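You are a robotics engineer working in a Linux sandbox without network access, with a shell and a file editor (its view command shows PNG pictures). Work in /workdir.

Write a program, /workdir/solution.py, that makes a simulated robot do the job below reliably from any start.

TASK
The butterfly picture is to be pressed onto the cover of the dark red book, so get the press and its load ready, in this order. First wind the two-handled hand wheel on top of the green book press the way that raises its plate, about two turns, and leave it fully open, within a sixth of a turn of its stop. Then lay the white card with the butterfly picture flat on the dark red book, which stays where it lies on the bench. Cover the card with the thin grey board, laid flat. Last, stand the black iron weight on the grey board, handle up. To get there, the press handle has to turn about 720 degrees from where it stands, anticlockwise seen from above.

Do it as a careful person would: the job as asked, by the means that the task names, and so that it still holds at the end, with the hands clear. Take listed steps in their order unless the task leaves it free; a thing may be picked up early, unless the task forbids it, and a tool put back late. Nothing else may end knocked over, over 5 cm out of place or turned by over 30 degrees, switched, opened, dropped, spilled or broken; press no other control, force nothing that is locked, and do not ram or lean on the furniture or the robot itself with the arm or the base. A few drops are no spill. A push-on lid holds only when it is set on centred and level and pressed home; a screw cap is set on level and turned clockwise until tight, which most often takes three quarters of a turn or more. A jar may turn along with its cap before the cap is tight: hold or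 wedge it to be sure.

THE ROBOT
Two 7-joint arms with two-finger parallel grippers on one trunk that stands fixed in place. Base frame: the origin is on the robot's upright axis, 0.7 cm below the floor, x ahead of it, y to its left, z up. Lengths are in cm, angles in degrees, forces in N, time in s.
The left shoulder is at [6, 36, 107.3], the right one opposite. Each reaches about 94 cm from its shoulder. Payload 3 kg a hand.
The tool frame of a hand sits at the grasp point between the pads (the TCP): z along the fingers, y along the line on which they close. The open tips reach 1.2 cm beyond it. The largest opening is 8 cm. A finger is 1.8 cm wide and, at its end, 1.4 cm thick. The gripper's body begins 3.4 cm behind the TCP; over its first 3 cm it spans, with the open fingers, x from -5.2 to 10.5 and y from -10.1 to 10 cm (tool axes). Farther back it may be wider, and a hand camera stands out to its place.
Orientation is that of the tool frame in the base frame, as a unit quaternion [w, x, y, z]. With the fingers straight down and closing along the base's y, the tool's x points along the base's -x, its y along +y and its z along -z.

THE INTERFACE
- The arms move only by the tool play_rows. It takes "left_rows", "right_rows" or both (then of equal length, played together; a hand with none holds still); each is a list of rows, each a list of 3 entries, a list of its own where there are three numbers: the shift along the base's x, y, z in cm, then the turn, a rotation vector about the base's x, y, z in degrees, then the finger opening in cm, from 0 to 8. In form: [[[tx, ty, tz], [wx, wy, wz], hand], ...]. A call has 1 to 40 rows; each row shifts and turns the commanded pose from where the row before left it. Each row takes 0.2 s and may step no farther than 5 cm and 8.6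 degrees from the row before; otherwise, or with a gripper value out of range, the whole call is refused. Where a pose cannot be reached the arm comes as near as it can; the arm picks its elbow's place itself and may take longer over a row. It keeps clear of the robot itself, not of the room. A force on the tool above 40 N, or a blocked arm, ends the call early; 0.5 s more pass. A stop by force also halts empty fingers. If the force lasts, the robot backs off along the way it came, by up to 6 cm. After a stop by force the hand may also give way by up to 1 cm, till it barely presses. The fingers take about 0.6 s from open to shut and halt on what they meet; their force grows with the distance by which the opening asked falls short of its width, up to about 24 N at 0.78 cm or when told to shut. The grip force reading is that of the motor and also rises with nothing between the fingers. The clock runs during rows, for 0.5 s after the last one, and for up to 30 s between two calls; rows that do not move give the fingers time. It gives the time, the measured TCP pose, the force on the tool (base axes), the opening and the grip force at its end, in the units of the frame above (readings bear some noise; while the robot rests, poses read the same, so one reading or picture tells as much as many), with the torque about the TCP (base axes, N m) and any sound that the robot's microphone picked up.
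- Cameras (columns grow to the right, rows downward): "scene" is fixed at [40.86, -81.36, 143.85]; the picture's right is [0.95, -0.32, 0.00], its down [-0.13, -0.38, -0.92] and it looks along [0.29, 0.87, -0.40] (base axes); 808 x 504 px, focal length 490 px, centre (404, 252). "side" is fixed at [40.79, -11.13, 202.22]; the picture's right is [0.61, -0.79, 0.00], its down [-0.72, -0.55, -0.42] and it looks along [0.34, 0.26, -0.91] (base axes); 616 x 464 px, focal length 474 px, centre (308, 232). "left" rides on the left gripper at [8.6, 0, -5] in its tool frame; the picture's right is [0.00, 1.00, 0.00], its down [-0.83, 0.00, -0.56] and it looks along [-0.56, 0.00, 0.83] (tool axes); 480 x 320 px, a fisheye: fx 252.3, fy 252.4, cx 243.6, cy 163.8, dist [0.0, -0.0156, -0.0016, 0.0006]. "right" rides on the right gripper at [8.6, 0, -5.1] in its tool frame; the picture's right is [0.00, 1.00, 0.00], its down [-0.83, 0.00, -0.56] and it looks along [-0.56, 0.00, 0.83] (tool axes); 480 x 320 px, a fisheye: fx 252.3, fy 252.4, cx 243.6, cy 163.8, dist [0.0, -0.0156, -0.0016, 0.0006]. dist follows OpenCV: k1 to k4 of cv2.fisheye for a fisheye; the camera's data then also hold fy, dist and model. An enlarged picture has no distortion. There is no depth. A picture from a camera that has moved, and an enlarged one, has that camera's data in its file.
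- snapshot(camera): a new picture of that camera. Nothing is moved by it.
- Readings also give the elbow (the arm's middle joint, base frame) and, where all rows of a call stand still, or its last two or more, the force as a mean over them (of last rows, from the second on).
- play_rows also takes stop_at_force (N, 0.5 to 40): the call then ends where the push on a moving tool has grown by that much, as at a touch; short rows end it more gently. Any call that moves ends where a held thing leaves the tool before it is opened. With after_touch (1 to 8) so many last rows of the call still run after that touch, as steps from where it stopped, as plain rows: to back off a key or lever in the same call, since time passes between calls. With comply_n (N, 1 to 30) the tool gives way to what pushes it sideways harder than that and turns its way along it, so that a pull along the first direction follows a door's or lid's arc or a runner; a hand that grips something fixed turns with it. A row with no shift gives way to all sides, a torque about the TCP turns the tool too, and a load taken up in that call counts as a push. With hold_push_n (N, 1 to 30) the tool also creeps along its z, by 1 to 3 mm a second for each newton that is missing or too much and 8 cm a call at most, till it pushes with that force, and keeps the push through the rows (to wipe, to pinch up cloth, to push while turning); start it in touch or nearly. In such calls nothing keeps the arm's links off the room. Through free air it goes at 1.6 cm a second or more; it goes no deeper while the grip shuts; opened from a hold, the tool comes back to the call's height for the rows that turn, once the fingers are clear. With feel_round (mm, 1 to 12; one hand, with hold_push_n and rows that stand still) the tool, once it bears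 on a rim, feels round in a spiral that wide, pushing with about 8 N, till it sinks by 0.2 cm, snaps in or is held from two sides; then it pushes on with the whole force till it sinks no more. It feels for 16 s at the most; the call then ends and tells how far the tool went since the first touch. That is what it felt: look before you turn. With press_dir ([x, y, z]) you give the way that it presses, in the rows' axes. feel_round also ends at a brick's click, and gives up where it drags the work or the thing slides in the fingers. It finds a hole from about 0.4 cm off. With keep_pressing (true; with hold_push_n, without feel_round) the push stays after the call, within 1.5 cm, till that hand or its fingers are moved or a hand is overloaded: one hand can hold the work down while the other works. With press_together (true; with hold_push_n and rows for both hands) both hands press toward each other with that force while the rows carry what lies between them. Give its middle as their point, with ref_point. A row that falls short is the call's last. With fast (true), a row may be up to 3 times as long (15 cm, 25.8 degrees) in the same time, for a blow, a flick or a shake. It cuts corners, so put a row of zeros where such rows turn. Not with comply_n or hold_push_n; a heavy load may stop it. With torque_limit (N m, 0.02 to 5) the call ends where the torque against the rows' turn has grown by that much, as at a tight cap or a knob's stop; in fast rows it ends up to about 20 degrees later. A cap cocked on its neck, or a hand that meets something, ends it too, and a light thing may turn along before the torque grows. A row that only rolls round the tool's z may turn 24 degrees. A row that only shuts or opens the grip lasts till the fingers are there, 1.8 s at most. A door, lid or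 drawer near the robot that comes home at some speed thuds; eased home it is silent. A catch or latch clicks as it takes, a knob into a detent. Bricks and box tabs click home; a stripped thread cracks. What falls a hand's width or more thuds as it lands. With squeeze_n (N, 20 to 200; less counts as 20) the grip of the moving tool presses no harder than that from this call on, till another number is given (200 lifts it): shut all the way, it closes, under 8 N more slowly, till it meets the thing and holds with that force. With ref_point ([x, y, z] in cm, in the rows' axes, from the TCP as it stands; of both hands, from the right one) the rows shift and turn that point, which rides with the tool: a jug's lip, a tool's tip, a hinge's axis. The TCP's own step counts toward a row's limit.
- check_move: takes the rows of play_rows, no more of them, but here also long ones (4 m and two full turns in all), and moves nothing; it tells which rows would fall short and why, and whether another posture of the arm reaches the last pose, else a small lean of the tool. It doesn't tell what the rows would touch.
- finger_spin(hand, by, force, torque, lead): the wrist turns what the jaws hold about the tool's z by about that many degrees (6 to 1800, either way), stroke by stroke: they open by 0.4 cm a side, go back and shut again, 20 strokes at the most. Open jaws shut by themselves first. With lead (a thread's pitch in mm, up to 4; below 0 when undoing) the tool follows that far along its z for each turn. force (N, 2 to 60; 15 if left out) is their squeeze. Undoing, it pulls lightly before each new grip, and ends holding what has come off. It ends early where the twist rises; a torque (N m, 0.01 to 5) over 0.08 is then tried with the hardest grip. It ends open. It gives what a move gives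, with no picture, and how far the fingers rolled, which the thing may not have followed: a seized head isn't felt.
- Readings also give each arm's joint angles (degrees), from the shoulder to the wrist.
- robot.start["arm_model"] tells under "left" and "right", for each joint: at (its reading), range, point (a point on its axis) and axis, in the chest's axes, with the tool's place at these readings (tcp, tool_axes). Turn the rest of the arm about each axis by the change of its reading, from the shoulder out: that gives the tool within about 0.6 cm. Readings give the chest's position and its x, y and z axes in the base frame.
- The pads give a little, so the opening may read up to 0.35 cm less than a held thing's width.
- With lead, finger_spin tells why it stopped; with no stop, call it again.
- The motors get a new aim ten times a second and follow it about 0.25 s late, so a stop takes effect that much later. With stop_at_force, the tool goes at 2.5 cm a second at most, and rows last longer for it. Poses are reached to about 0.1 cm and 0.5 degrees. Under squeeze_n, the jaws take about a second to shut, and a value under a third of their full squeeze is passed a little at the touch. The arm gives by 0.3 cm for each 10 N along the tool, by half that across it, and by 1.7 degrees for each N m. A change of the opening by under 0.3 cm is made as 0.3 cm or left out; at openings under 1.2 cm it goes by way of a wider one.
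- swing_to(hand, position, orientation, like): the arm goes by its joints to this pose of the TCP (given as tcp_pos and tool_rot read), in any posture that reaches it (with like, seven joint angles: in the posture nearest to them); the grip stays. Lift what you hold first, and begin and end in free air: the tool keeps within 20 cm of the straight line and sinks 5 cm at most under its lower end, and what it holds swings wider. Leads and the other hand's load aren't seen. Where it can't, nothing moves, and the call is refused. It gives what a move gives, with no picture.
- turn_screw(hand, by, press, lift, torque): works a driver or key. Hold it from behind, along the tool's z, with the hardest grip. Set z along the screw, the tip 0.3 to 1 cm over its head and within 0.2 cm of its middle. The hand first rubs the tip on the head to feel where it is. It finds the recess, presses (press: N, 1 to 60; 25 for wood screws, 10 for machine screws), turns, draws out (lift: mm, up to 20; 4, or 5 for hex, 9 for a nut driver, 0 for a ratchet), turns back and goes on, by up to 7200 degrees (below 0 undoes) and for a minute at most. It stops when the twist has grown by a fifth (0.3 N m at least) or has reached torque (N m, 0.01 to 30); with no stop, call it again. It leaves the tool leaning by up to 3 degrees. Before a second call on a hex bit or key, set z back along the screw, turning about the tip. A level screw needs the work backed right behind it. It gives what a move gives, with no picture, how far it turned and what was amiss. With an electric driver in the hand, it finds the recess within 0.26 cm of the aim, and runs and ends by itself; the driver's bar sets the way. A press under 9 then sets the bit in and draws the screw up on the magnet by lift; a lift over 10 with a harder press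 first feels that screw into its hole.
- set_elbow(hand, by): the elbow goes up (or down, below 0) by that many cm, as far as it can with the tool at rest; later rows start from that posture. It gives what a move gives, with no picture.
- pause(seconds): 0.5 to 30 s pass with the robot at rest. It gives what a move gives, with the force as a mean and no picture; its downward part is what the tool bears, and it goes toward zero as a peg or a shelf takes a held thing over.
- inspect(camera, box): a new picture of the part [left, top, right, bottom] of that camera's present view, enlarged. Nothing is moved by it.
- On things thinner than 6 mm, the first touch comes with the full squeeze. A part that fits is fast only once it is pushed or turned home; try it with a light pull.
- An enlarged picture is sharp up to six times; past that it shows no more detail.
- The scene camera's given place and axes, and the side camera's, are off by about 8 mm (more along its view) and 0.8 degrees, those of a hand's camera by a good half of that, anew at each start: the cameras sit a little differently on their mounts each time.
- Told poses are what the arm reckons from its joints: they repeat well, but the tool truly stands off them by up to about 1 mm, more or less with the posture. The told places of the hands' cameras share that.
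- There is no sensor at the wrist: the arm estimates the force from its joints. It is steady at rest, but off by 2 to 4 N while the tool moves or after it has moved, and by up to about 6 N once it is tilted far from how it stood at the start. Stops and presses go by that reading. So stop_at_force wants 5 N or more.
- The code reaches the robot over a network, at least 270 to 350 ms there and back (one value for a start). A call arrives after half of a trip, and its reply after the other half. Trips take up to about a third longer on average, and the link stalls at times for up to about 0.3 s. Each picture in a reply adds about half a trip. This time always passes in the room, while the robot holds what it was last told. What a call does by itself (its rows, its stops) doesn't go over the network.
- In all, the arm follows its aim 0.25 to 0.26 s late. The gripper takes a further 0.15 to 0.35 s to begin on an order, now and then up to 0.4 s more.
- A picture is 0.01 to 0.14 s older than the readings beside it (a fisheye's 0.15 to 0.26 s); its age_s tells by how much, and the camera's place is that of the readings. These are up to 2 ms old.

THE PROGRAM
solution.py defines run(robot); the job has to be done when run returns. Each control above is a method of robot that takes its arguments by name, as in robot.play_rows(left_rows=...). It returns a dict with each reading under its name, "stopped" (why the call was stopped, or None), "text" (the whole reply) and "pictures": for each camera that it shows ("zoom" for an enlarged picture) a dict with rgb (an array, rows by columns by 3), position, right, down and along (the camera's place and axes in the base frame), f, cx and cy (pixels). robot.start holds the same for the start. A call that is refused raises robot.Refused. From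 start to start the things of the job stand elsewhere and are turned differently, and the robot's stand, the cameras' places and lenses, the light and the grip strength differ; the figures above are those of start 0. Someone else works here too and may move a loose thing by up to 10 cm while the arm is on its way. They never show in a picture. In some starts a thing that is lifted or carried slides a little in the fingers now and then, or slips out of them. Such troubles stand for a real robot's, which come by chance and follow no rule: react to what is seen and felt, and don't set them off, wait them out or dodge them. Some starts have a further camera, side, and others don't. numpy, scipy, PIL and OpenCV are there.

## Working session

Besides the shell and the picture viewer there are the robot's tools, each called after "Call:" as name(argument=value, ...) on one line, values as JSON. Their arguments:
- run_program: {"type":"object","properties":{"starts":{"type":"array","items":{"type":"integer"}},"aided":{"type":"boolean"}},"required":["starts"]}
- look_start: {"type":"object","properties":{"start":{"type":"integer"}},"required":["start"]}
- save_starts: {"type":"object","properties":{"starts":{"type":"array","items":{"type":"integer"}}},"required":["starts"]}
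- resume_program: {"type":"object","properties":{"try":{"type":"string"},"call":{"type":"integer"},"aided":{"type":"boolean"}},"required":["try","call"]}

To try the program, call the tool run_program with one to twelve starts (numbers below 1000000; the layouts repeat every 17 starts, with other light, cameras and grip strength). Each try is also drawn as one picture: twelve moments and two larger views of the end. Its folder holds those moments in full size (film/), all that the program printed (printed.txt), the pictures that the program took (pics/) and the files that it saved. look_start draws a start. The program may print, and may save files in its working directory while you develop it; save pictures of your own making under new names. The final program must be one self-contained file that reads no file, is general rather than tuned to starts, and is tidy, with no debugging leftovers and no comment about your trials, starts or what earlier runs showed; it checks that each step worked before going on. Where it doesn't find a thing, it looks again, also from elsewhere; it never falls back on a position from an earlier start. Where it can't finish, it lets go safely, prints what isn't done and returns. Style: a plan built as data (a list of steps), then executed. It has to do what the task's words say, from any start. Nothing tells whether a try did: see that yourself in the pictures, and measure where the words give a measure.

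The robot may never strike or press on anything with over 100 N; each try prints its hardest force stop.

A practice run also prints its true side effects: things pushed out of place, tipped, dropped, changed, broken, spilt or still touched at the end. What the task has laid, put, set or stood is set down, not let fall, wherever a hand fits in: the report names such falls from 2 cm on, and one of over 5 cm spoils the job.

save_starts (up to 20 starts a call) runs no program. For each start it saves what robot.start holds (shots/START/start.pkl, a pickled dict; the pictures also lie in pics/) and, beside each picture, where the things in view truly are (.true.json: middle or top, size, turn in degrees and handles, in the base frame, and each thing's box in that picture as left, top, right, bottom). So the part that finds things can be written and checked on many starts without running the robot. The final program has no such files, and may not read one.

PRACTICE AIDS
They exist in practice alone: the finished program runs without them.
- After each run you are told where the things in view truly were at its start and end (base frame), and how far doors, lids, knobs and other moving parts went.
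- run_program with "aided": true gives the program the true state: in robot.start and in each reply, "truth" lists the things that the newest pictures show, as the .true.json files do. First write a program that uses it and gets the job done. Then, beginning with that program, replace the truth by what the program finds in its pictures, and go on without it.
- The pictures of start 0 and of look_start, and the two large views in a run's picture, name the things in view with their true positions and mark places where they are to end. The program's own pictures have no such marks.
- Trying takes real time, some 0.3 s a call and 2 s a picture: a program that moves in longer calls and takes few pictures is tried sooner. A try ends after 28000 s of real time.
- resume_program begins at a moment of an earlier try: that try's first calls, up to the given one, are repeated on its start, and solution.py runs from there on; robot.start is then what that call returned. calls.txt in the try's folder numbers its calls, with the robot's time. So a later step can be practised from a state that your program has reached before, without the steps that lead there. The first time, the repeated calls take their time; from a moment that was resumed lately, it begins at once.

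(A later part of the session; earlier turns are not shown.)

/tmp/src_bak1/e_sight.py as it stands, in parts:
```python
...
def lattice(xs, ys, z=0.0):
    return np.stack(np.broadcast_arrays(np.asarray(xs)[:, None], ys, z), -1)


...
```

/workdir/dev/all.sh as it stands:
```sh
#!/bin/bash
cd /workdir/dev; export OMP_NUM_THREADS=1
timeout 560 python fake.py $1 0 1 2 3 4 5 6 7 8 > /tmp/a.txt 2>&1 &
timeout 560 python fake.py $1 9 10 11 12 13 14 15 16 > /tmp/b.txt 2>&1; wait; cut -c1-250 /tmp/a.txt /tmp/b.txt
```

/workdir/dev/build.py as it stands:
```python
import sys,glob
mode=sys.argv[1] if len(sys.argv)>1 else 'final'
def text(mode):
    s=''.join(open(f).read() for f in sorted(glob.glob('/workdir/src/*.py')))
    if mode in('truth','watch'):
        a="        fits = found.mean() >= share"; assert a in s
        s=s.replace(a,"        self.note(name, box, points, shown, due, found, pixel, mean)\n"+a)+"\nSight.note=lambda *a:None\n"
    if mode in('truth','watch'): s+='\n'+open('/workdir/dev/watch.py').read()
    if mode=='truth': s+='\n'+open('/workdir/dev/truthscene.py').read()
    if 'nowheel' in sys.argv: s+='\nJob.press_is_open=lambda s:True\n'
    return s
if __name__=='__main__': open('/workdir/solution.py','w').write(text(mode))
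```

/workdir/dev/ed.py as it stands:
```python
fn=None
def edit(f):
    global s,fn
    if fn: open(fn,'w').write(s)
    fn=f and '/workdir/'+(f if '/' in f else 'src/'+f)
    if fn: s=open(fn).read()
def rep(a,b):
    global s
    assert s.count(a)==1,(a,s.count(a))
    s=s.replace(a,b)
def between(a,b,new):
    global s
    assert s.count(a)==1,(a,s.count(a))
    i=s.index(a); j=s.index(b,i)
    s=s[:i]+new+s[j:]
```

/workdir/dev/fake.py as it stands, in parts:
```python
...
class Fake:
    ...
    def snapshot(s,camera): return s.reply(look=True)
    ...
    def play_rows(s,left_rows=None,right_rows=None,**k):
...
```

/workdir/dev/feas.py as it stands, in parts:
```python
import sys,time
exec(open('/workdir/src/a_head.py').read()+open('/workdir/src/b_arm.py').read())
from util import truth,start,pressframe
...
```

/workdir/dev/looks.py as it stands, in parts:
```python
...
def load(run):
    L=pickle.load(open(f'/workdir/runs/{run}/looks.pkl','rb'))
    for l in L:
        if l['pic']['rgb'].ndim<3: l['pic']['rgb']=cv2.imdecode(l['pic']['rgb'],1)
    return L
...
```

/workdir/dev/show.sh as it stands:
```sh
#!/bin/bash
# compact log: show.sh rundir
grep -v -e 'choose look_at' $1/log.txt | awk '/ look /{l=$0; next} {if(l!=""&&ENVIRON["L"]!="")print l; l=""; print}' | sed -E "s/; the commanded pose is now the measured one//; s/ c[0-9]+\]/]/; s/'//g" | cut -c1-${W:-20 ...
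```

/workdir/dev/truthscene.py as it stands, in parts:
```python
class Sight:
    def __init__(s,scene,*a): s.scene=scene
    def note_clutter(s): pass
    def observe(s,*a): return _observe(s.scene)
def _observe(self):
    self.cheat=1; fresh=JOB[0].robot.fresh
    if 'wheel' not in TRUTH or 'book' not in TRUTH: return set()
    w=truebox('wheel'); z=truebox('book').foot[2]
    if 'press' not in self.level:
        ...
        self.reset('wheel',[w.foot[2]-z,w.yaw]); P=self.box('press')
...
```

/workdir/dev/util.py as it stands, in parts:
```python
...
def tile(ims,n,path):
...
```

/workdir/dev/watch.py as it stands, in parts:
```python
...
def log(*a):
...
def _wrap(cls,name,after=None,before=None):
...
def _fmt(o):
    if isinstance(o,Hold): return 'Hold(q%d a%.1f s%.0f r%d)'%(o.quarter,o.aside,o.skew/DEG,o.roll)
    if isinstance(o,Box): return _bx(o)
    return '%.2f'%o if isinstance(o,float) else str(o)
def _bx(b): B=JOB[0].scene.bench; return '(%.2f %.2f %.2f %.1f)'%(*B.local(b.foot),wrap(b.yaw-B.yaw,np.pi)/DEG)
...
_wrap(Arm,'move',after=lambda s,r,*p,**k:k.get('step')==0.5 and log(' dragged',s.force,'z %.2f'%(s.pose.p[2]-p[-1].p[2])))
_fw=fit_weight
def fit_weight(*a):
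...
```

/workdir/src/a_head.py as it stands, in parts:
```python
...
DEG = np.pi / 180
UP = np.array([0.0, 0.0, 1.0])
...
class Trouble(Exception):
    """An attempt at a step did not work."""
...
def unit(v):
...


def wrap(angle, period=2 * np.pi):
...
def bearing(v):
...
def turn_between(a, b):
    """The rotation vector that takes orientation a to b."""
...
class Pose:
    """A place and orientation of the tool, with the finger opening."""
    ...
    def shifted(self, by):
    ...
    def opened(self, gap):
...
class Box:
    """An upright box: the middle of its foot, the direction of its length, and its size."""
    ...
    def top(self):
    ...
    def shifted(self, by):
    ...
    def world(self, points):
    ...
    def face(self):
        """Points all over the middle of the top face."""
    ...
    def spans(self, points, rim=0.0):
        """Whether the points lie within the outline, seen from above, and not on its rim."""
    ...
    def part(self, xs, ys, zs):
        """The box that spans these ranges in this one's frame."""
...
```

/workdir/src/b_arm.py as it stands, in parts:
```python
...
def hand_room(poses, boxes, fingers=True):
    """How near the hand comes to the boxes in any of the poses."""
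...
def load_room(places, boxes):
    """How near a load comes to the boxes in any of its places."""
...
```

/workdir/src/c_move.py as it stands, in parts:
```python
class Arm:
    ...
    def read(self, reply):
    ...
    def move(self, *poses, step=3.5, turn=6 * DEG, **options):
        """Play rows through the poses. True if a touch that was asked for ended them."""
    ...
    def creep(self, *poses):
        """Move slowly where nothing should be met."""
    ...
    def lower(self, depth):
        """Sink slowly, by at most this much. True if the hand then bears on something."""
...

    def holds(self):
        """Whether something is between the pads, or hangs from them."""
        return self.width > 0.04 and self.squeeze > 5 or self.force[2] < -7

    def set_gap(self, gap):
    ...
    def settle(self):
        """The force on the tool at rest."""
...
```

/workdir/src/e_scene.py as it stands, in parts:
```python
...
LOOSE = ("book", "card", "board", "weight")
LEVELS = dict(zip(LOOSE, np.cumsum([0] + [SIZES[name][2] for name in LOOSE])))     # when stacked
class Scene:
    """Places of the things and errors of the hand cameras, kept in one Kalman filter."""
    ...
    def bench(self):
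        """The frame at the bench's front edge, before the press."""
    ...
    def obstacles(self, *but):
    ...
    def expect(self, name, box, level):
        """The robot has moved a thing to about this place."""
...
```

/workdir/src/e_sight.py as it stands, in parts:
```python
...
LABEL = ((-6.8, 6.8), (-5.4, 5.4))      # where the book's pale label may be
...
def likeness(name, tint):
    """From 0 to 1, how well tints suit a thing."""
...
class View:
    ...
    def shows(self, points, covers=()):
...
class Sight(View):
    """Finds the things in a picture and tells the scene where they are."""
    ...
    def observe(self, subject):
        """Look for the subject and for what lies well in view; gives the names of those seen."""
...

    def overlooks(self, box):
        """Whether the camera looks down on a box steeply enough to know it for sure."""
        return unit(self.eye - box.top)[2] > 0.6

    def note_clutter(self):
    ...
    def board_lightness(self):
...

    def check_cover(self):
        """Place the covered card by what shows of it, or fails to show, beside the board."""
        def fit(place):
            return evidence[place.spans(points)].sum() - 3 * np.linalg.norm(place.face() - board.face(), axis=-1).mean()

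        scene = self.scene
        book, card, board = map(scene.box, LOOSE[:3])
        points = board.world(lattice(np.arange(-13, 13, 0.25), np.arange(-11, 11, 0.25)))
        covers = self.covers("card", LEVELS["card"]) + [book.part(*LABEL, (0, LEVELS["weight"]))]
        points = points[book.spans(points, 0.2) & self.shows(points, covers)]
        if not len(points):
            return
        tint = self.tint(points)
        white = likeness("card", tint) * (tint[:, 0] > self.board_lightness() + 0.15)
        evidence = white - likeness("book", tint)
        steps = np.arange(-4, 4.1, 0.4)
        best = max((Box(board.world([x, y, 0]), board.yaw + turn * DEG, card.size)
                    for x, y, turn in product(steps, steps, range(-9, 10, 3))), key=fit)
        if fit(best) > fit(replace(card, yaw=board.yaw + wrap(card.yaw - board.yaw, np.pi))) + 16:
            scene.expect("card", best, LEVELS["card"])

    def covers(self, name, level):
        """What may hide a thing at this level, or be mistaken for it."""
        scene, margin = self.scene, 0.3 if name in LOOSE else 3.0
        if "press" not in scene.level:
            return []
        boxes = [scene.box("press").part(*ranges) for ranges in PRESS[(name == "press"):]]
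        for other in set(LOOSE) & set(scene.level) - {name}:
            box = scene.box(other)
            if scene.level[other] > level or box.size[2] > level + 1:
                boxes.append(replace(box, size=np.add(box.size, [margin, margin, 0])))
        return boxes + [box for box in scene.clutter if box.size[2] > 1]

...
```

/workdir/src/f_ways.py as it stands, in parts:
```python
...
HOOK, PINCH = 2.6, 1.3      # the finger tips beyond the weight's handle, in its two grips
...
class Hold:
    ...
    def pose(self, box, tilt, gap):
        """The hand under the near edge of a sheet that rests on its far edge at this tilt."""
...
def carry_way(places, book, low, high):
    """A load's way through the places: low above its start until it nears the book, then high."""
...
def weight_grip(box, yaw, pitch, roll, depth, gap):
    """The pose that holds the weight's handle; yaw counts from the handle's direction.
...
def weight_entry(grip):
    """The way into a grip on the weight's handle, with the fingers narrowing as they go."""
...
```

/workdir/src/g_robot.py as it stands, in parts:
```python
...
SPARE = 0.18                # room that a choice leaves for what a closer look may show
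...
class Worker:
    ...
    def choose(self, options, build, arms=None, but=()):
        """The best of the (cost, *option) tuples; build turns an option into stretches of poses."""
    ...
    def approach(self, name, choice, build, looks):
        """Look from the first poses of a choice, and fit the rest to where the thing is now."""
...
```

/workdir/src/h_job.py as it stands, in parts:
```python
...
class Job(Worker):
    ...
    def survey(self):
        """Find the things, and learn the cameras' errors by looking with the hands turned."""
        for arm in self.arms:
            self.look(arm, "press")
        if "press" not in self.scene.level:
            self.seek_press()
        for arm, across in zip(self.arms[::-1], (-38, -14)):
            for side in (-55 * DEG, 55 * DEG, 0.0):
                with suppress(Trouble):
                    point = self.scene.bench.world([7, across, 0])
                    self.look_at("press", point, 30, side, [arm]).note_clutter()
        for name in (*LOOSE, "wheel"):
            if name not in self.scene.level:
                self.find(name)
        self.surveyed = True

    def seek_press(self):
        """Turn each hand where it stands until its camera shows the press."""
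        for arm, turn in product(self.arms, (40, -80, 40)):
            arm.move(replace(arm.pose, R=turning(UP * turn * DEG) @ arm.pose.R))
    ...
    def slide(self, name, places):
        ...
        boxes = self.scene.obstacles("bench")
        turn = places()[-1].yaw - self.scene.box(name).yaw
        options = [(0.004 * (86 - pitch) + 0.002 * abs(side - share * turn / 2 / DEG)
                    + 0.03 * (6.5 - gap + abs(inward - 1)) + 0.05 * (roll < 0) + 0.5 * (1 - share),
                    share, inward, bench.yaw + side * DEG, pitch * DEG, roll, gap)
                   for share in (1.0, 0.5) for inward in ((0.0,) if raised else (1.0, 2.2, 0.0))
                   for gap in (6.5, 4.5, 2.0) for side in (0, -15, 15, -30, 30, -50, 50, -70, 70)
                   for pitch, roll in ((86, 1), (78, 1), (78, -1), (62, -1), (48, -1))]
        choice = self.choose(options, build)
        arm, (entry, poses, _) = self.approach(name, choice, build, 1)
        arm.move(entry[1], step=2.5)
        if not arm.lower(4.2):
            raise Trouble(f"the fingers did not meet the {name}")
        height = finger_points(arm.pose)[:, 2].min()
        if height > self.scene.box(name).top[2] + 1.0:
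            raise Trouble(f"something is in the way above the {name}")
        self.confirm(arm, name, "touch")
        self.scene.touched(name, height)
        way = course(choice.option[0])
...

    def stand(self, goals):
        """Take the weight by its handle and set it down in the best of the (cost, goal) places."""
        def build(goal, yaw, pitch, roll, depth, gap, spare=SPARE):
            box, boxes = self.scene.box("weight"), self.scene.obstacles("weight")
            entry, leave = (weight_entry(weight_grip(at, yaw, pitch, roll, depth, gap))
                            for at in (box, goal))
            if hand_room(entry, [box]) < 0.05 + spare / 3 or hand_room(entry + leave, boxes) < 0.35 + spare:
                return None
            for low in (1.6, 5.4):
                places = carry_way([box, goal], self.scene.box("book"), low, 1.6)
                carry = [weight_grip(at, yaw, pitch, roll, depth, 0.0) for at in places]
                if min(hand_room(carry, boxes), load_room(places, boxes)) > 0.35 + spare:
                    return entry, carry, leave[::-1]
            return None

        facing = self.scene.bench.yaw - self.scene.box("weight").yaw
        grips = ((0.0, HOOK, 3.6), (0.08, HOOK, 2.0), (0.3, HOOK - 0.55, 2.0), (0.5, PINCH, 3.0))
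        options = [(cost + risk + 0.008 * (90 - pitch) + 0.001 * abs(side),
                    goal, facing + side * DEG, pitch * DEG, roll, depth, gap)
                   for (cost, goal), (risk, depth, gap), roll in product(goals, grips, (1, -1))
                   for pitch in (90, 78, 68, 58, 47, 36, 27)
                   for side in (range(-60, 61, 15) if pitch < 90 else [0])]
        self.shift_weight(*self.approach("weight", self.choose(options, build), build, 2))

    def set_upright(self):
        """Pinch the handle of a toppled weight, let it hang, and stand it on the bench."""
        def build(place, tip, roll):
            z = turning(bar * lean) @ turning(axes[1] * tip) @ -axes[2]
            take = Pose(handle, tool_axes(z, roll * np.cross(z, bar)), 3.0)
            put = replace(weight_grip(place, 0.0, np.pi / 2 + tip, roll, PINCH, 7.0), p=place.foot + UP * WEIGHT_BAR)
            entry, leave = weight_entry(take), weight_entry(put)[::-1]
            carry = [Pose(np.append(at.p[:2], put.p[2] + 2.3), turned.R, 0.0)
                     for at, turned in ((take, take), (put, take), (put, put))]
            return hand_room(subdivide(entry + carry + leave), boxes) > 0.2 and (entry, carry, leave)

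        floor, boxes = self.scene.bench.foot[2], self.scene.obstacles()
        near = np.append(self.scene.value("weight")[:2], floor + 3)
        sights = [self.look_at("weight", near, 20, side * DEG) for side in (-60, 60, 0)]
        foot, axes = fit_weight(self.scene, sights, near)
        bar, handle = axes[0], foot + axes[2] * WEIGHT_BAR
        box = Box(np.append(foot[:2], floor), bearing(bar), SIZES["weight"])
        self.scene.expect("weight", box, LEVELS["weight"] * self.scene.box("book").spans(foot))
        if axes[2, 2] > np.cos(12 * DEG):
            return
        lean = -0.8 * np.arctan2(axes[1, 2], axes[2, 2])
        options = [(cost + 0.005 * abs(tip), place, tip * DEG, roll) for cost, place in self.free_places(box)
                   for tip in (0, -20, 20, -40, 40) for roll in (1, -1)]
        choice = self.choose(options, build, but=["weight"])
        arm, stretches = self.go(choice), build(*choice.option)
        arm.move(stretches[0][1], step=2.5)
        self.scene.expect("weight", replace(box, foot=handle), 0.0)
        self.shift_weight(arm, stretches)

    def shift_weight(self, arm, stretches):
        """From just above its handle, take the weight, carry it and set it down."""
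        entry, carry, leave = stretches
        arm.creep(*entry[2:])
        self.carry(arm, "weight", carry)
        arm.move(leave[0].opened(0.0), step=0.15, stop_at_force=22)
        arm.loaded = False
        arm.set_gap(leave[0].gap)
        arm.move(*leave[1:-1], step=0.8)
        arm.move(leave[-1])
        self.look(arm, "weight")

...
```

View /workdir/runs/026_start9/film.png

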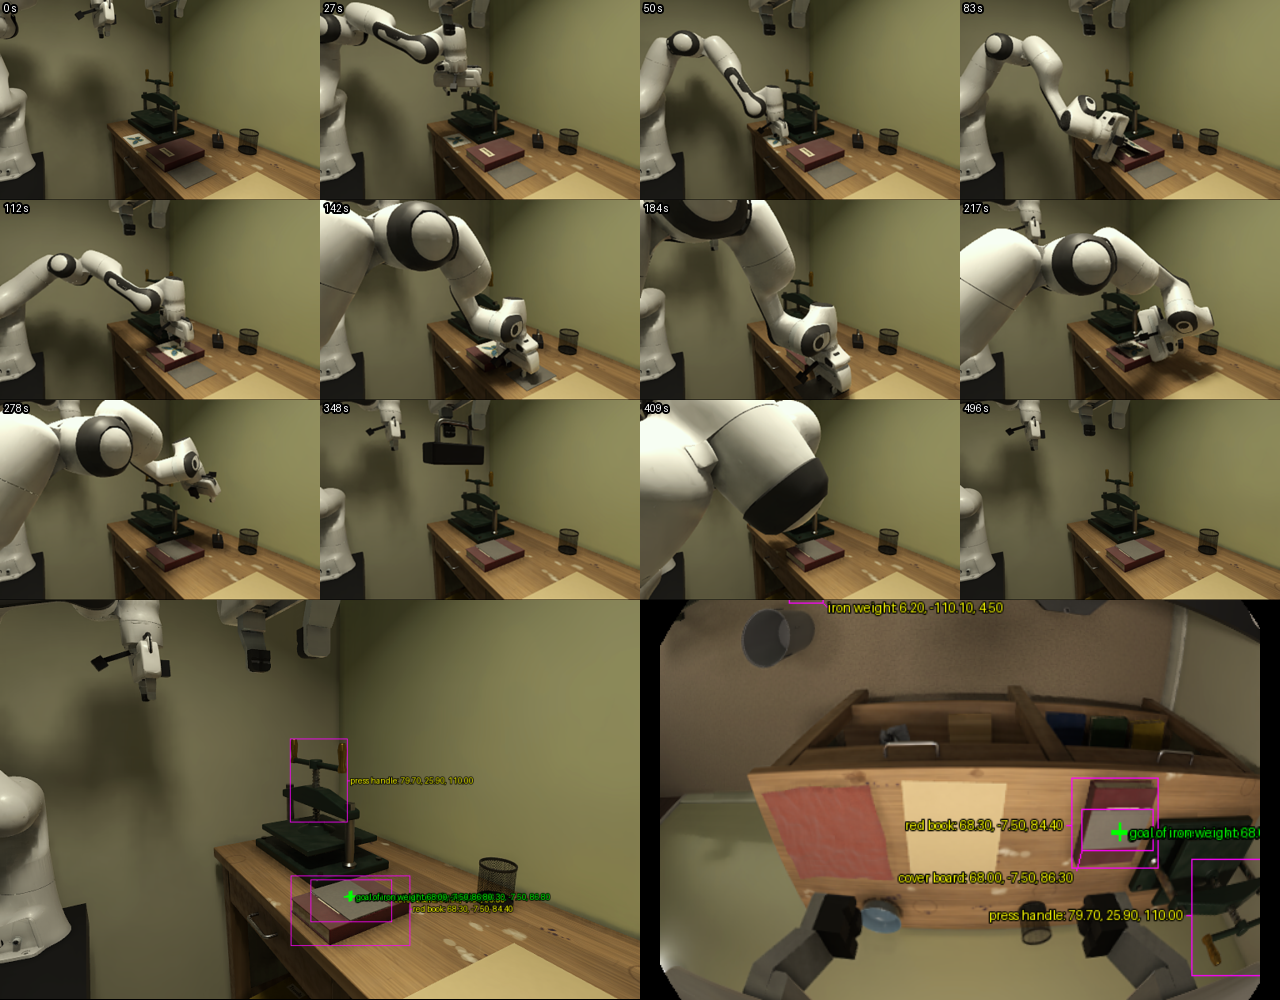

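```bash
cd /workdir; L=1 W=230 dev/show.sh runs/026_start9 | sed -E 's/ (book|weight)\([^]]*\]//g' | cut -c1-170 | sed -n '1,60p'; tail -3 runs/026_start1/log.txt runs/026_start39/log.txt 2>/dev/null | cut -c1-200; grep -h -e "carried weight" -e TRUE -e "choose stand" runs/026_start{1,39}/log.txt
```

```text
[20 t37]  look left card(6.10 -8.32 0.00 89.9)e[0.21 -0.06 -0.05 -0.6]
[20 t37]  choose transfer_way (0.80, left, , (1.90 -8.32 0.00 89.9) Hold(q1 a-0.0 s0 r1) 4.71)
[20 t37] slide card (6.10 -8.32 0.00 89.9) -> (1.90 -8.32 0.00 89.9)
[20 t37]  choose slide (0.85, left, , 1.00 0.00 0.01 1.50 1 6.50)
[26 t51]  look left card(6.10 -8.31 0.00 89.9)e[0.21 -0.06 -0.01 -0.5]
[26 t51]  touched card -0.03
[27 t55]  dragged [2.9 1.8 4.2] z 0.01
[30 t58]  look left card(2.01 -8.29 0.00 89.8)e[0.13 -0.08 -0.02 -0.7]
[30 t58]  choose transfer_way (1.00, left, , None Hold(q1 a-0.0 s0 r1) 4.71)
[30 t58] transfer card
[34 t66]  look left card(1.97 -8.24 0.00 89.9)e[0.08 0.01 -0.08 -0.6]
[38 t83]  carried card 0.15 27.8 [-1.3  1.4  1.4] to (9.94 -33.73 3.40 -89.6)
[42 t92]  look left board(10.96 -47.29 0.00 0.0)e[0.07 0.06 -0.09 -0.4] card(10.52 -33.49 3.40 -89.0)e[0.09 0.06 -0.09 -0.4]
[42 t92] slide card (10.52 -33.49 3.40 -89.0) -> (13.16 -33.45 3.40 -89.0)
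[42 t92]  choose slide (0.97, left, , 1.00 0.00 0.01 1.50 1 6.50)
[48 t107]  look left card(10.52 -33.47 3.40 -89.0)e[0.09 0.07 -0.10 -0.4]
[48 t107]  touched card 0.02
[49 t110]  dragged [-4.2  0.3  7.3] z 0.01
[52 t114]  look left board(10.97 -47.28 0.00 0.0)e[0.09 0.07 -0.09 -0.4] card(12.74 -33.46 3.40 -89.0)e[0.12 0.01 -0.09 -0.4]
[52 t114]  choose transfer_way (0.48, right, , (1.90 -47.28 0.00 0.0) Hold(q0 a0.0 s30 r1) 3.14)
[52 t114] slide board (10.97 -47.28 0.00 0.0) -> (1.90 -47.28 0.00 0.0)
[52 t114]  choose slide (0.95, right, , 1.00 1.00 0.01 1.50 1 6.50)
[60 t142]  look right
[60 t142]   MISSED board 20
[60 t142] TROUBLE lay the board is not seen where it was
[67 t157]  look right board(16.34 -52.13 0.00 -1.0)e[0.12 0.07 -0.09 -0.4] card(12.76 -33.47 3.40 -89.2)e[0.14 -0.01 -0.09 -0.6]
[67 t157]  choose transfer_way (0.53, right, , (1.90 -52.13 0.00 -1.0) Hold(q0 a-0.1 s30 r1) 3.14)
[67 t157] slide board (16.34 -52.13 0.00 -1.0) -> (1.90 -52.13 0.00 -1.0)
[67 t157]  choose slide (1.00, right, , 1.00 1.00 0.01 1.50 1 6.50)
[73 t176]  look right board(16.33 -52.13 0.00 -1.0)e[0.12 -0.03 -0.09 -0.4]
[73 t176]  touched board 0.02
[74 t184]  dragged [ 3.2 -0.2  6.2] z 0.01
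[77 t188]  look right board(1.95 -51.90 0.00 -0.7)e[0.14 0.04 -0.09 -0.1] card(12.76 -33.46 3.40 -89.0)e[0.14 -0.00 -0.09 -0.4]
[77 t188]  choose transfer_way (0.73, right, , None Hold(q0 a-0.0 s30 r1) 3.14)
[77 t188] transfer board
[81 t197]  look right board(1.97 -51.94 0.00 -0.7)e[0.17 -0.01 -0.10 -0.0]
[86 t219]  carried board 0.24 28.0 [1.2 4.5 1.2] to (12.77 -35.28 3.55 -89.4)
[90 t227]  look right board(12.68 -34.20 3.55 -88.9)e[-0.02 0.15 -0.06 -0.3]
[90 t227] slide board (12.68 -34.20 3.55 -88.9) -> (12.65 -33.00 3.55 -88.9)
[90 t227]  choose slide (0.97, right, , 1.00 0.00 0.01 1.50 1 6.50)
[96 t242]  look right board(12.81 -34.34 3.55 -88.9)e[0.08 0.03 -0.01 -0.3]
[96 t242]  touched board -0.02
[97 t246]  dragged [-3.8 -1.7  5. ] z 0.00
[100 t250]  look right board(16.81 -32.35 3.55 -80.3)e[0.06 0.06 -0.02 0.3]
[100 t250] slide board (16.81 -32.35 3.55 -80.3) -> (12.94 -33.41 3.55 -89.3)
[100 t250]  choose slide (0.96, right, , 1.00 0.00 0.01 1.50 1 6.50)
[106 t263]  look right board(16.85 -32.32 3.55 -80.4)e[0.10 0.09 -0.02 0.3]
[106 t263]  touched board -0.00
[107 t266]  dragged [2.7 1.1 5.4] z 0.02
[112 t278]  look right board(12.88 -33.46 3.55 -89.7)e[0.01 0.01 -0.01 -0.1]
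[112 t278] stand
[112 t278]  choose stand (-0.70, right, swing 136, (12.88 -33.46 3.80 -89.7) -0.52 0.82 -1 2.05 2.00)
[119 t293]  look right
[123 t306]  carried weight 0.0 21.7 [  1.    2.1 -13.7] to (12.91 -33.33 3.80 90.0)
[128 t316]  look right board(12.90 -33.43 3.55 -89.8)e[0.01 0.06 0.01 -0.2]
[128 t316]   MISSED weight 37
[130 t322]  look right board(12.90 -33.44 3.55 -89.8)e[0.01 0.05 0.01 -0.1]
[130 t322]   MISSED weight 38
[132 t325]  look right board(12.91 -33.44 3.55 -89.8)e[0.02 0.05 0.01 -0.2]
[132 t325]   MISSED weight 39
[96 t224 c22]  choose stand ('0.74', 'right', '', '(16.97 -29.13 3.80 -88.8) 1.54 1.19 1 2.60 2.00')
[107 t250 c25]  choose stand ('0.57', 'right', '', '(16.96 -29.14 3.80 -88.7) 1.59 0.82 1 2.60 2.00')
[115 t274 c26]  carried weight 0.0 19.7 [  1.4  -1.2 -13.7] to (17.02 -29.14 3.80 -89.1)
[122 t289 c26] TRUE card[ 0.31 -0.07  3.4 ]90/0 board[-0.1  -0.01  0.2 ]1/0 weight[0.19 0.12 0.2 ]1/0 wheel 720.0
[92 t211 c14]  choose stand ('0.96', 'right', '', '(16.53 -29.39 3.80 -89.7) -0.91 1.57 -1 2.60 3.60')
[100 t230 c14]  carried weight 0.0 15.7 [ -0.5  -0.4 -12.8] to (16.57 -29.26 3.80 -89.5)
[107 t246 c15] TRUE card[0.5  0.04 3.4 ]-90/0 board[0.1  0.01 0.2 ]0/0 weight[-0.11  0.09  0.2 ]0/0 wheel 720.0
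```

```bash
cd /workdir/dev; cat looks.py; python - <<'E'
from looks import load
L=load('026_start9')
for i,l in enumerate(L):
    if 86<=l['call']<=112: print(i,l['call'],l['fresh'],[(n,l['truth'][n]['centre'],l['truth'][n]['yaw'],l['truth'][n]['tilt']) for n in('card','board')])
E
sed -n '90,101p' ../runs/026_start9/calls.txt | cut -c1-220
```

```text
import pickle,cv2,numpy as np,glob
def load(run):
    L=pickle.load(open(f'/workdir/runs/{run}/looks.pkl','rb'))
    for l in L:
        if l['pic']['rgb'].ndim<3: l['pic']['rgb']=cv2.imdecode(l['pic']['rgb'],1)
    return L
if __name__=='__main__':
    import sys; from util import *
    L=load(sys.argv[1]); idx=list(map(int,sys.argv[3:])) or range(len(L)); s=float(sys.argv[2])
    ims=[]
    for i in idx:
        im=cv2.resize(gam(L[i]['pic']['rgb']),None,fx=s,fy=s,interpolation=cv2.INTER_AREA if s<1 else cv2.INTER_CUBIC); cv2.putText(im,'%d c%d'%(i,L[i]['call']),(2,12),0,0.45,(255,255,0)); ims.append(im)
    tile(ims,min(len(ims),int(1500/(480*s))),'/workdir/pics/m.png'); print(len(L))
27 90 ['wheel', 'card', 'book', 'board', 'weight'] [('card', [67.8, -7.5, 86.1], 92.0, 0), ('board', [67.9, -8.4, 86.3], -178.0, 0)]
28 92 ['wheel', 'card', 'book', 'board', 'weight'] [('card', [67.8, -7.5, 86.1], 92.0, 0), ('board', [67.9, -8.4, 86.3], -178.0, 0)]
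29 96 ['wheel', 'card', 'book', 'board', 'weight'] [('card', [67.8, -7.5, 86.1], 92.0, 0), ('board', [67.9, -8.4, 86.3], -178.0, 0)]
30 100 ['wheel', 'card', 'book', 'board', 'weight'] [('card', [67.8, -7.5, 86.1], 92.0, 0), ('board', [71.9, -6.4, 86.3], -170.0, 0)]
31 102 ['wheel', 'card', 'book', 'board', 'weight'] [('card', [67.8, -7.5, 86.1], 92.0, 0), ('board', [71.9, -6.4, 86.3], -170.0, 0)]
32 106 ['wheel', 'card', 'book', 'board', 'weight'] [('card', [67.8, -7.5, 86.1], 92.0, 0), ('board', [71.9, -6.4, 86.3], -170.0, 0)]
33 110 ['wheel', 'card', 'book', 'board', 'weight'] [('card', [67.8, -7.5, 86.1], 92.0, 0), ('board', [68.0, -7.5, 86.3], -179.0, 0)]
34 112 ['wheel', 'card', 'book', 'board', 'weight'] [('card', [67.8, -7.5, 86.1], 92.0, 0), ('board', [68.0, -7.5, 86.3], -179.0, 0)]
90 227.6 s snapshot
91 231.7 s play_rows
92 232.1 s snapshot
93 235.0 s play_rows
94 240.6 s play_rows
95 242.1 s play_rows
96 242.4 s snapshot
97 246.5 s play_rows
98 248.1 s play_rows
99 250.0 s play_rows
100 250.3 s snapshot
101 252.2 s play_rows
```

```bash
cd /workdir/dev; python looks.py 026_start9 1.0 27 28 29 30 32 33
```

```text
62
```

View /workdir/pics/m.png

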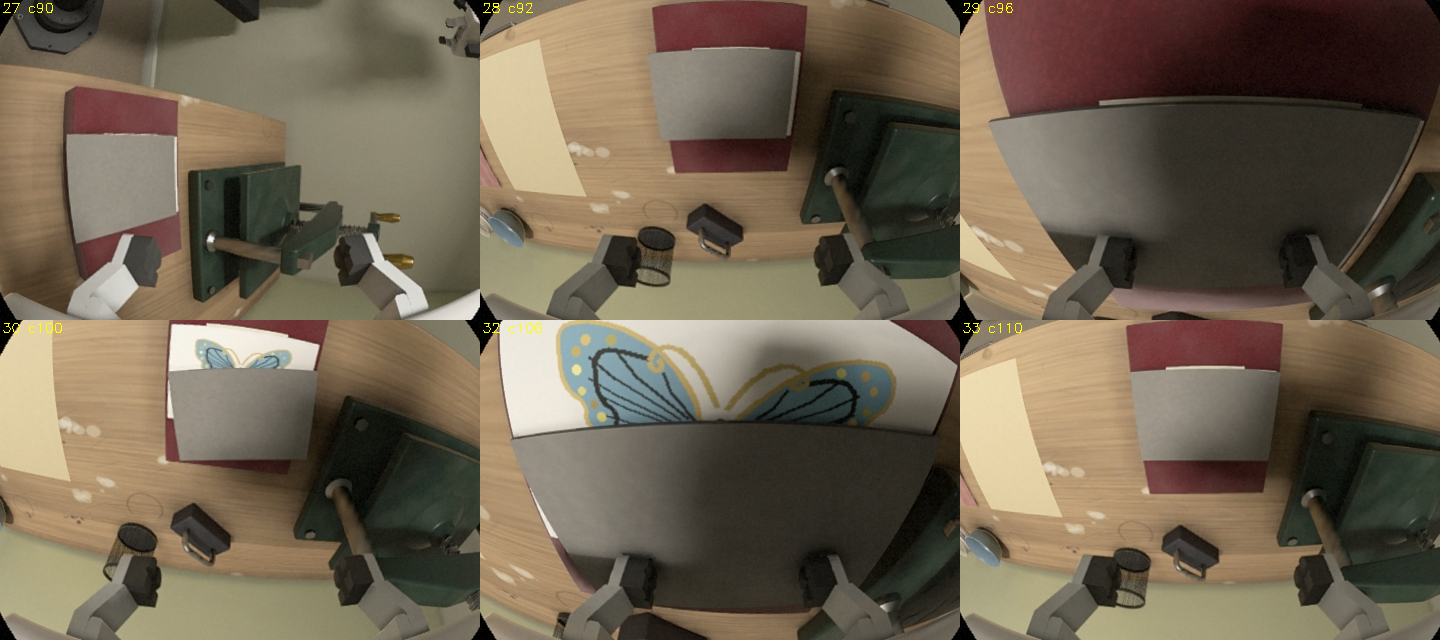

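```bash
cd /workdir; cat > solution.py <<'E'
import numpy as np
def run(robot):
    def show(tag,r=None):
        s=robot.snapshot(camera='right')
        t=[(x['centre'],x['yaw'],x['tilt']) for x in s['truth'] if 'board' in x['name'] and 'cover' in x['name']]
        r=r or robot.start
        print(tag,t,r.get('right_tcp_pos'),r.get('right_wrist_force'),r.get('right_width'))
    show('97')
    for k in range(3):
        r=robot.play_rows(right_rows=[[[0,0,0.75],[0,0,0],6.5]]*(1 if k<2 else 2)); show('up',r)
E
```

```text
(no output)
```

Call:
resume_program(try="026_start9", call=97, aided=true)

```text
start 9: the program ran to its end; ended at 252 s after 7 calls; force stops 0; side effects: none; picture: runs/027_start9/film.png
truly, at the start (base frame, cm): press handle middle [79.7, 25.9, 110.0], turned to 720.0 degrees (shut 0.0, open 2340.0); mounted butterfly drawing middle [60.8, 17.6, 82.7], turned 91.0 degrees; red book middle [68.3, -7.5, 84.4], turned 92.0 degrees; cover board middle [66.2, -21.4, 82.8], turned 91.0 degrees; iron weight middle [93.9, -9.5, 86.5], turned -135.0 degrees
truly, at the end (base frame, cm): press handle middle [79.7, 25.9, 110.0], turned to 720.0 degrees (shut 0.0, open 2340.0); mounted butterfly drawing middle [67.8, -7.5, 86.1], turned 92.0 degrees; red book middle [68.3, -7.5, 84.4], turned 92.0 degrees; cover board middle [71.8, -6.4, 86.3], turned -170.0 degrees; iron weight middle [93.9, -9.5, 86.5], turned -135.0 degrees; left bench drawer middle [75.0, 14.1, 70.1], slid to 0.0 (shut 0.0, open 32.0); pen pot middle [100.2, -22.0, 87.6], turned 91.0 degrees; press platen middle [79.7, 25.9, 91.0], slid to 2.0 (shut 0.0, open 6.5); endpaper middle [73.4, -44.2, 82.7], its own corners [[88.0, -55.1, 82.7],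 [88.5, -34.1, 82.7], [58.8, -33.3, 82.7], [58.3, -54.3, 82.7]], 100% lying open
truly, parts that move: press handle turns from 0 (shut) to 2340 (open) degrees: 720 at the start, 720 to 720 on the way, 720 at the end; press platen slides from 0 (shut) to 65 (open) mm: 20 at the start, 20 to 20 on the way, 20 at the end; left bench drawer slides from 0 (shut) to 320 (open) mm: 0 at the start, 0 to 0 on the way, 0 at the end; right bench drawer slides from 0 (shut) to 320 (open) mm: 0 at the start, 0 to 0 on the way, 0 at the end
97 [([71.8, -6.4, 86.3], -170.0, 0)] [72.75, -6.11, 87.69] [-3.8, -1.7, 5.0] 6.51
up [([71.8, -6.4, 86.3], -170.0, 0)] [72.75, -6.07, 88.13] [-1.3, 0.1, -1.1] 6.51
up [([71.8, -6.4, 86.3], -170.0, 0)] [72.75, -6.09, 88.91] [-0.3, 1.3, -2.1] 6.51
up [([71.8, -6.4, 86.3], -170.0, 0)] [72.78, -6.04, 90.35] [-1.1, 0.1, -0.3] 6.51
```

```bash
cd /workdir/dev; cat > cover.py <<'E'
import sys,glob,os,types; runs=sys.argv[1:]; sys.argv=['x']
from build import text
src=text('final'); a='        if fit(best) > '; assert a in src
src=src.replace(a,'        GAIN.append((fit(best)-fit(replace(card, yaw=board.yaw + wrap(card.yaw - board.yaw, np.pi))),np.linalg.norm(self.eye-board.top),unit(self.eye-board.top)[2],np.linalg.norm(best.foot-card.foot)))\n'+a)
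exec(src); from looks import load
np.set_printoptions(precision=1,suppress=True,linewidth=220)
for run in runs:
    GAIN=[]; sc=Scene()
    for i,l in enumerate(load(run)):
        if i>=2 and not(l['state'][2].get('board') and l['state'][2].get('card')): continue
        sc.mean,sc.cov,sc.level=l['state']; v=Sight(sc,types.SimpleNamespace(name=l['name'],pose=Pose(l['pose'][0],l['pose'][1],8),width=l['pose'][2]),l['pic']); v.observe(l['subject'])
    G=np.array(GAIN); print(run,len(G),*[g for g in G if g[0]>12],flush=True)
E
export OMP_NUM_THREADS=1; cd ../runs; A=$(ls -d 020_* | head -7); B="$(ls -d 020_* | tail -5) 026_start1 026_start9 026_start39"; cd ../dev; time (python cover.py $A > /tmp/a.txt 2>&1 & python cover.py $B > /tmp/b.txt 2>&1; wait); cut -c1-250 /tmp/a.txt /tmp/b.txt
```

```text
020_start20 6
020_start29 5
020_start34 5
020_start35 6
020_start36 5
020_start39 11
020_start41 9 [76.6 27.8  0.9  2.5]
020_start42 9
020_start43 5
020_start44 4
020_start47 9 [205.9  28.    0.9   4. ]
020_start48 6 [13.9 10.7  0.6  3.5]
026_start1 8
026_start9 33 [39.8 30.   0.8  0.5] [20.4 27.8  0.9  1.3] [21.5  9.9  0.6  4.5] [229.1  27.5   0.9   4. ] [294.8  50.4   0.7   4.2] [689.7  38.7   1.    4.1]
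026_start39 5
real	1m6.124s
user	1m43.078s
sys	0m0.455s
```

```bash
cd /workdir/dev; sed -i "s/GAIN.append((fit(best)/GAIN.append((fit(best)/; s/np.linalg.norm(best.foot-card.foot)))/np.linalg.norm(best.foot-card.foot),i))/" cover.py; export OMP_NUM_THREADS=1; python cover.py 020_start41 020_start47 | tee /tmp/a.txt; python - <<'E'
import re
from looks import load; from util import *
ims=[]
for line in open('/tmp/a.txt'):
    i=int(float(line.strip().rstrip(']').split()[-1])); ims.append(cv2.resize(gam(load(line.split()[0])[i]['pic']['rgb']),None,fx=1.4,fy=1.4))
tile(ims,2,'/workdir/pics/m.png')
E
```

```text
020_start41 9 [76.6 27.8  0.9  2.5 37. ]
020_start47 9 [205.9  28.    0.9   4.   34. ]
```

View /workdir/pics/m.png

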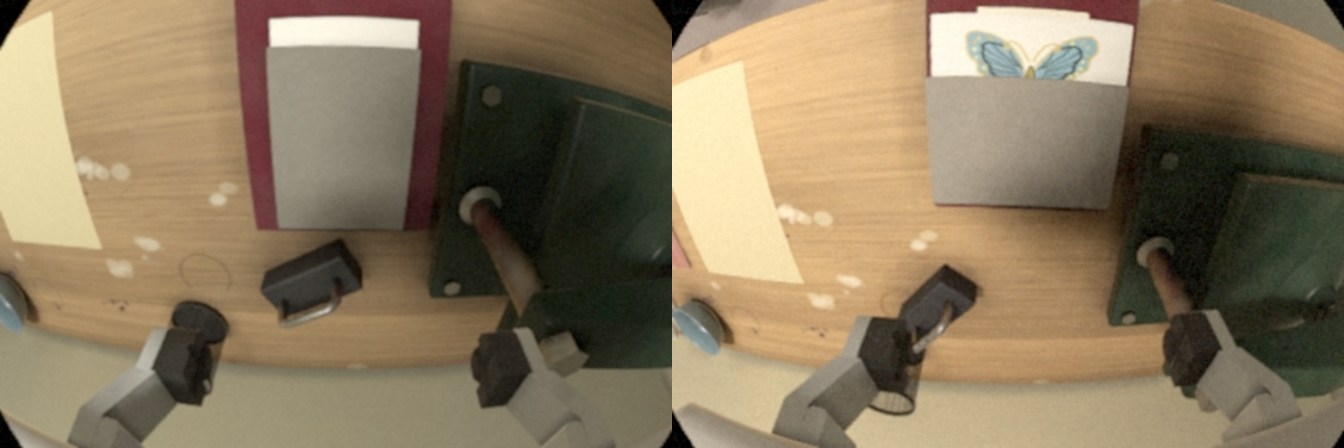

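```bash
cd /workdir; for s in 41 47; do L=1 dev/show.sh runs/020_start$s | sed -E 's/ (book|weight)\([^]]*\]//g' | sed -n '/carried board/,/stand/p' | grep -v choose | cut -c1-150; done
```

```text
[242 t605]  carried board 0.26 31.6 [-1.7  0.5  1.9] to (17.27 -29.63 3.55 -0.4)
[246 t614]  look left board(17.65 -29.61 3.55 -0.5)e[-0.12 -0.13 0.08 0.4]
[246 t614] slide board (17.65 -29.61 3.55 -0.5) -> (17.26 -29.63 3.55 -0.4)
[251 t627]  look left board(17.75 -29.60 3.55 -0.5)e[-0.06 0.05 0.07 0.5]
[251 t627]  touched board -0.07
[252 t630]  dragged [-4.  -3.   8.9] z 0.31
[255 t633]  look left board(19.67 -29.69 3.55 -0.5)e[-0.03 0.04 0.06 0.5]
[255 t633] slide board (19.67 -29.69 3.55 -0.5) -> (17.27 -29.63 3.55 -0.4)
[260 t644]  look left board(19.68 -29.68 3.55 -0.5)e[-0.03 0.05 0.06 0.4]
[260 t644]  touched board -0.07
[261 t647]  dragged [1.4 1.4 5.8] z 0.31
[264 t650]  look left board(17.35 -29.70 3.55 -0.6)e[0.03 -0.01 0.06 0.4]
[264 t650] stand
[210 t514]  carried board 0.25 24.0 [-1.5 -2.   3.5] to (8.76 -31.80 3.55 87.5)
[214 t522]  look right board(8.59 -30.86 3.55 86.5)e[-0.06 0.07 0.03 0.6]
[214 t522] slide board (8.59 -30.86 3.55 86.5) -> (8.82 -30.31 3.55 87.5)
[219 t535]  look right board(8.61 -30.87 3.55 86.2)e[-0.04 0.06 0.04 0.3]
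[219 t535]  touched board -0.00
[220 t539]  dragged [-2.3 -1.2  6.5] z 0.31
[223 t543]  look right board(13.78 -30.71 3.55 87.3)e[-0.07 -0.02 0.04 -0.6]
[223 t543] slide board (13.78 -30.71 3.55 87.3) -> (8.85 -30.47 3.55 87.5)
[228 t553]  look right board(13.83 -30.69 3.55 87.4)e[-0.03 -0.01 0.04 -0.6]
[228 t553]  touched board -0.01
[229 t557]  dragged [ 2.3 -0.6  5.8] z 0.32
[234 t563]  look right
[234 t563] stand
```

```bash
cd /workdir/dev && python - <<'E'
from ed import *
edit('e_sight.py')
between('    def check_cover(self):','    def covers(self','''    def check_cover(self):
        """Place the covered card by what shows of it, or fails to show, beside the board."""
        def fit(place):
            stray = np.linalg.norm(place.face() - board.face(), axis=-1).mean()
            return evidence[place.spans(points)].sum() - 3 * stray

        scene = self.scene
        book, card, board = map(scene.box, LOOSE[:3])
        points = board.world(lattice(np.arange(-13, 13, 0.25), np.arange(-11, 11, 0.25)))
        covers = self.covers("card", LEVELS["card"]) + [book.part(*LABEL, (0, LEVELS["weight"]))]
        points = points[book.spans(points, 0.2) & self.shows(points, covers)]
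        if not (len(points) and self.overlooks(board, 0.85) and self.eye[2] > board.top[2] + 18):
            return
        tint = self.tint(points)
        white = likeness("card", tint) * (tint[:, 0] > self.board_lightness() + 0.15)
        evidence = white - likeness("book", tint)
        steps = np.arange(-4, 4.1, 0.4)
        best = max((Box(board.world([x, y, 0]), board.yaw + turn * DEG, card.size)
                    for x, y, turn in product(steps, steps, range(-9, 10, 3))), key=fit)
        if fit(best) > fit(replace(card, yaw=board.yaw + wrap(card.yaw - board.yaw, np.pi))) + 40:
            scene.expect("card", best, LEVELS["card"])

''')
rep('''    def overlooks(self, box):
        """Whether the camera looks down on a box steeply enough to know it for sure."""
        return unit(self.eye - box.top)[2] > 0.6
''','''    def overlooks(self, box, steepness=0.6):
        """Whether the camera looks down on a box steeply enough to know it for sure."""
        return unit(self.eye - box.top)[2] > steepness
''')
edit('b_arm.py' if 'def holds' in open('../src/b_arm.py').read() else 'c_move.py')
rep('''    def holds(self):''','''    def draw_back(self, gap):
        """Open the hand and draw it back along its fingers. Where it catches, open it wider."""
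        start = self.pose
        for wider in (0.0, 1.5, 3.0, 4.5):
            self.set_gap(gap + wider)
            if not self.move(self.pose.shifted(-4 * start.R[:, 2]), step=0.25, stop_at_force=8):
                return
            self.move(start.opened(self.gap), step=0.25)
        raise Trouble(f"the {self.name} hand is caught")

    def holds(self):''')
edit('g_robot.py')
between('        with suppress(Trouble):\n            arm.settle()','        with suppress(Trouble):\n            arm.set_gap(8.0)','''        with suppress(Trouble):
            arm.settle()
            if arm.loaded and arm.holds() and arm.lower(9.0):
                arm.move(arm.pose.shifted(0.6 * UP))
        arm.loaded = False
        if hand_room([arm.pose], self.scene.obstacles()) < 5:
            with suppress(Trouble):
                arm.draw_back(max(arm.gap, 4.4))
            with suppress(Trouble):
                arm.creep(arm.pose.shifted(12 * UP))
''')
edit('h_job.py')
between('    def stand(self, goals):','    def set_upright','''    def stand(self, goals):
        """Take the weight by its handle and set it down in the best of the (cost, goal) places.

        A hooked weight hangs freely, so the hand can steepen on the way and then open wide.
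        """
        def build(goal, yaw, pitches, roll, depth, gap, spare=SPARE):
            box, boxes = self.scene.box("weight"), self.scene.obstacles("weight")
            entry = weight_entry(weight_grip(box, yaw, pitches[0], roll, depth, gap))
            leave = weight_entry(weight_grip(goal, yaw, pitches[1], roll, depth, 4.4))[::-1]
            if (hand_room(entry, [box]) < 0.05 + spare / 3 or hand_room(leave, [goal]) < 0.3
                    or hand_room(entry + leave, boxes) < 0.35 + spare):
                return None
            for low in (1.6, 5.4):
                places = carry_way([box, goal], self.scene.box("book"), low, 1.6)
                tilts = np.interp(np.linspace(0, 1, len(places)), (0.2, 1), pitches)
                carry = [weight_grip(at, yaw, pitch, roll, depth, 0.0) for at, pitch in zip(places, tilts)]
                if min(hand_room(carry, boxes), load_room(places, boxes)) > 0.35 + spare:
                    return entry, carry, leave
            return None

        facing = self.scene.bench.yaw - self.scene.box("weight").yaw
        grips = ((0.0, HOOK, 3.6, 82), (0.08, HOOK, 2.0, 82), (0.2, HOOK, 2.0, 72),
                 (0.3, HOOK - 0.55, 2.0, 82), (0.5, PINCH, 3.0, 0))
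        options = [(cost + risk + 0.008 * (90 - pitch) + 0.001 * abs(side), goal, facing + side * DEG,
                    (pitch * DEG, max(pitch, last) * DEG), roll, depth, gap)
                   for (cost, goal), (risk, depth, gap, last), roll in product(goals, grips, (1, -1))
                   for pitch in (90, 82, 75, 68, 58, 47, 36, 27)
                   for side in (range(-60, 61, 15) if pitch < 90 else [0])]
        self.shift_weight(*self.approach("weight", self.choose(options, build), build, 2))

''')
rep('''        arm.set_gap(leave[0].gap)
        arm.move(*leave[1:-1], step=0.8)
''','''        arm.draw_back(leave[0].gap)
''')
edit(None)
E
grep -n "carry(self" -A18 ../src/h_job.py | head -30
```

```text
228:    def carry(self, arm, name, poses):
229-        """Shut the hand on a thing, lift it and carry it. It is then expected below the hand."""
230-        box, start = self.scene.box(name), arm.pose
231-        arm.set_gap(0.0)
232-        arm.loaded = True
233-        try:
234-            for stretch, step in ((poses[:1], 0.6), (poses[1:], 1.5)):
235-                arm.move(*stretch, step=step, turn=4 * DEG)
236-                if not arm.holds():
237-                    raise Trouble(f"the {name} is not in the hand")
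238-        finally:
239-            turn = turn_between(start.R, arm.pose.R)[2]
240-            foot = arm.pose.p + turning(turn * UP) @ (box.foot - start.p)
241-            self.scene.expect(name, Box(foot, box.yaw + turn, box.size),
242-                              LEVELS[name] * self.scene.box("book").spans(foot))
243-
244-    def slide(self, name, places):
245-        """Press on a sheet with both finger tips and drag it through the places."""
246-        def course(share):
```

```bash
cd /workdir/dev && python - <<'E'
from ed import *
edit('h_job.py')
rep("turn = turn_between(start.R, arm.pose.R)[2]","turn = wrap(bearing(arm.pose.R[:, 1]) - bearing(start.R[:, 1]))")
rep('''        self.shift_weight(*self.approach("weight", self.choose(options, build), build, 2))
''','''        choice = self.choose(options, build)
        self.shift_weight(*self.approach("weight", choice, build, 2), choice.option[0])
''')
rep("        self.shift_weight(arm, stretches)\n","        self.shift_weight(arm, stretches, choice.option[0])\n")
rep("def shift_weight(self, arm, stretches):","def shift_weight(self, arm, stretches, goal):")
rep('''        arm.loaded = False
        arm.draw_back(leave[0].gap)
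''','''        arm.loaded = False
        self.scene.expect("weight", goal, self.scene.level["weight"])
        arm.draw_back(leave[0].gap)
''')
edit('dev/watch.py')
rep("    return '%.2f'%o if","    if isinstance(o,tuple): return '/'.join('%.0f'%(x/DEG) for x in o)\n    return '%.2f'%o if")
rep("_fw=fit_weight","_wrap(Arm,'draw_back',after=lambda s,r,g:log(' drew back',g,s.gap,s.force))\n_fw=fit_weight")
edit(None)
E
./all.sh 0 | grep -v '\[\]$'; for i in $(seq 0 16); do grep -h "choose stand" /tmp/f/log_0_$i.txt | cut -d']' -f2 | cut -c15-150; done;  cat /tmp/a.txt /tmp/b.txt | awk '{printf "%s:%s ",$1,$3}'; python build.py watch nowheel
```

```text
 ('0.84', 'right', '', '(16.64 -28.33 3.80 -89.8) 2.34 82/82 1 2.60 3.60')
 ('0.74', 'right', '', '(16.76 -29.32 3.80 90.0) 1.55 68/82 1 2.60 2.00')
 ('0.79', 'right', '', '(13.64 -31.28 3.80 -88.3) 0.07 75/82 1 2.60 3.60')
 ('0.94', 'right', '', '(16.84 -29.18 3.80 -89.6) 0.48 90/90 -1 2.60 3.60')
 ('0.91', 'right', '', '(16.61 -29.51 3.80 -89.5) 1.11 82/82 1 2.60 3.60')
 ('0.96', 'right', '', '(16.55 -29.73 3.80 -89.9) 2.23 90/90 1 2.60 3.60')
 ('0.84', 'right', '', '(11.96 -30.46 3.80 89.7) -2.37 82/82 -1 2.60 3.60')
 ('0.62', 'left', 'swing 77', '(16.59 -29.62 3.80 -0.2) -1.55 75/82 1 2.60 3.60')
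 ('0.81', 'left', '', '(21.86 -29.83 3.80 -80.9) 4.03 82/82 1 2.60 3.60')
 ('-0.20', 'right', '', '(13.00 -33.40 3.80 -88.6) 2.63 47/82 1 2.05 2.00')
 ('0.92', 'right', '', '(25.46 -33.25 3.80 -85.2) 1.68 82/82 1 2.60 3.60')
 ('0.55', 'right', '', '(16.58 -29.75 3.80 0.3) 0.15 58/82 1 2.60 3.60')
 ('0.69', 'right', '', '(16.62 -30.41 3.80 -89.5) 2.43 82/82 1 2.60 3.60')
 ('0.88', 'right', '', '(8.78 -30.42 3.80 87.7) 0.76 82/82 1 2.60 3.60')
 ('0.60', 'left', '', '(16.75 -29.30 3.80 0.4) -0.06 58/82 -1 2.60 3.60')
 ('0.86', 'right', '', '(16.77 -30.04 3.80 89.5) 1.32 75/82 1 2.60 3.60')
 ('0.65', 'right', '', '(17.40 -32.29 3.80 -84.4) 2.64 68/82 1 2.60 3.60')
0:11 1:19 2:25 3:28 4:12 5:12 6:12 7:53 8:32 9:26 10:29 11:15 12:12 13:15 14:48 15:20 16:24 
```

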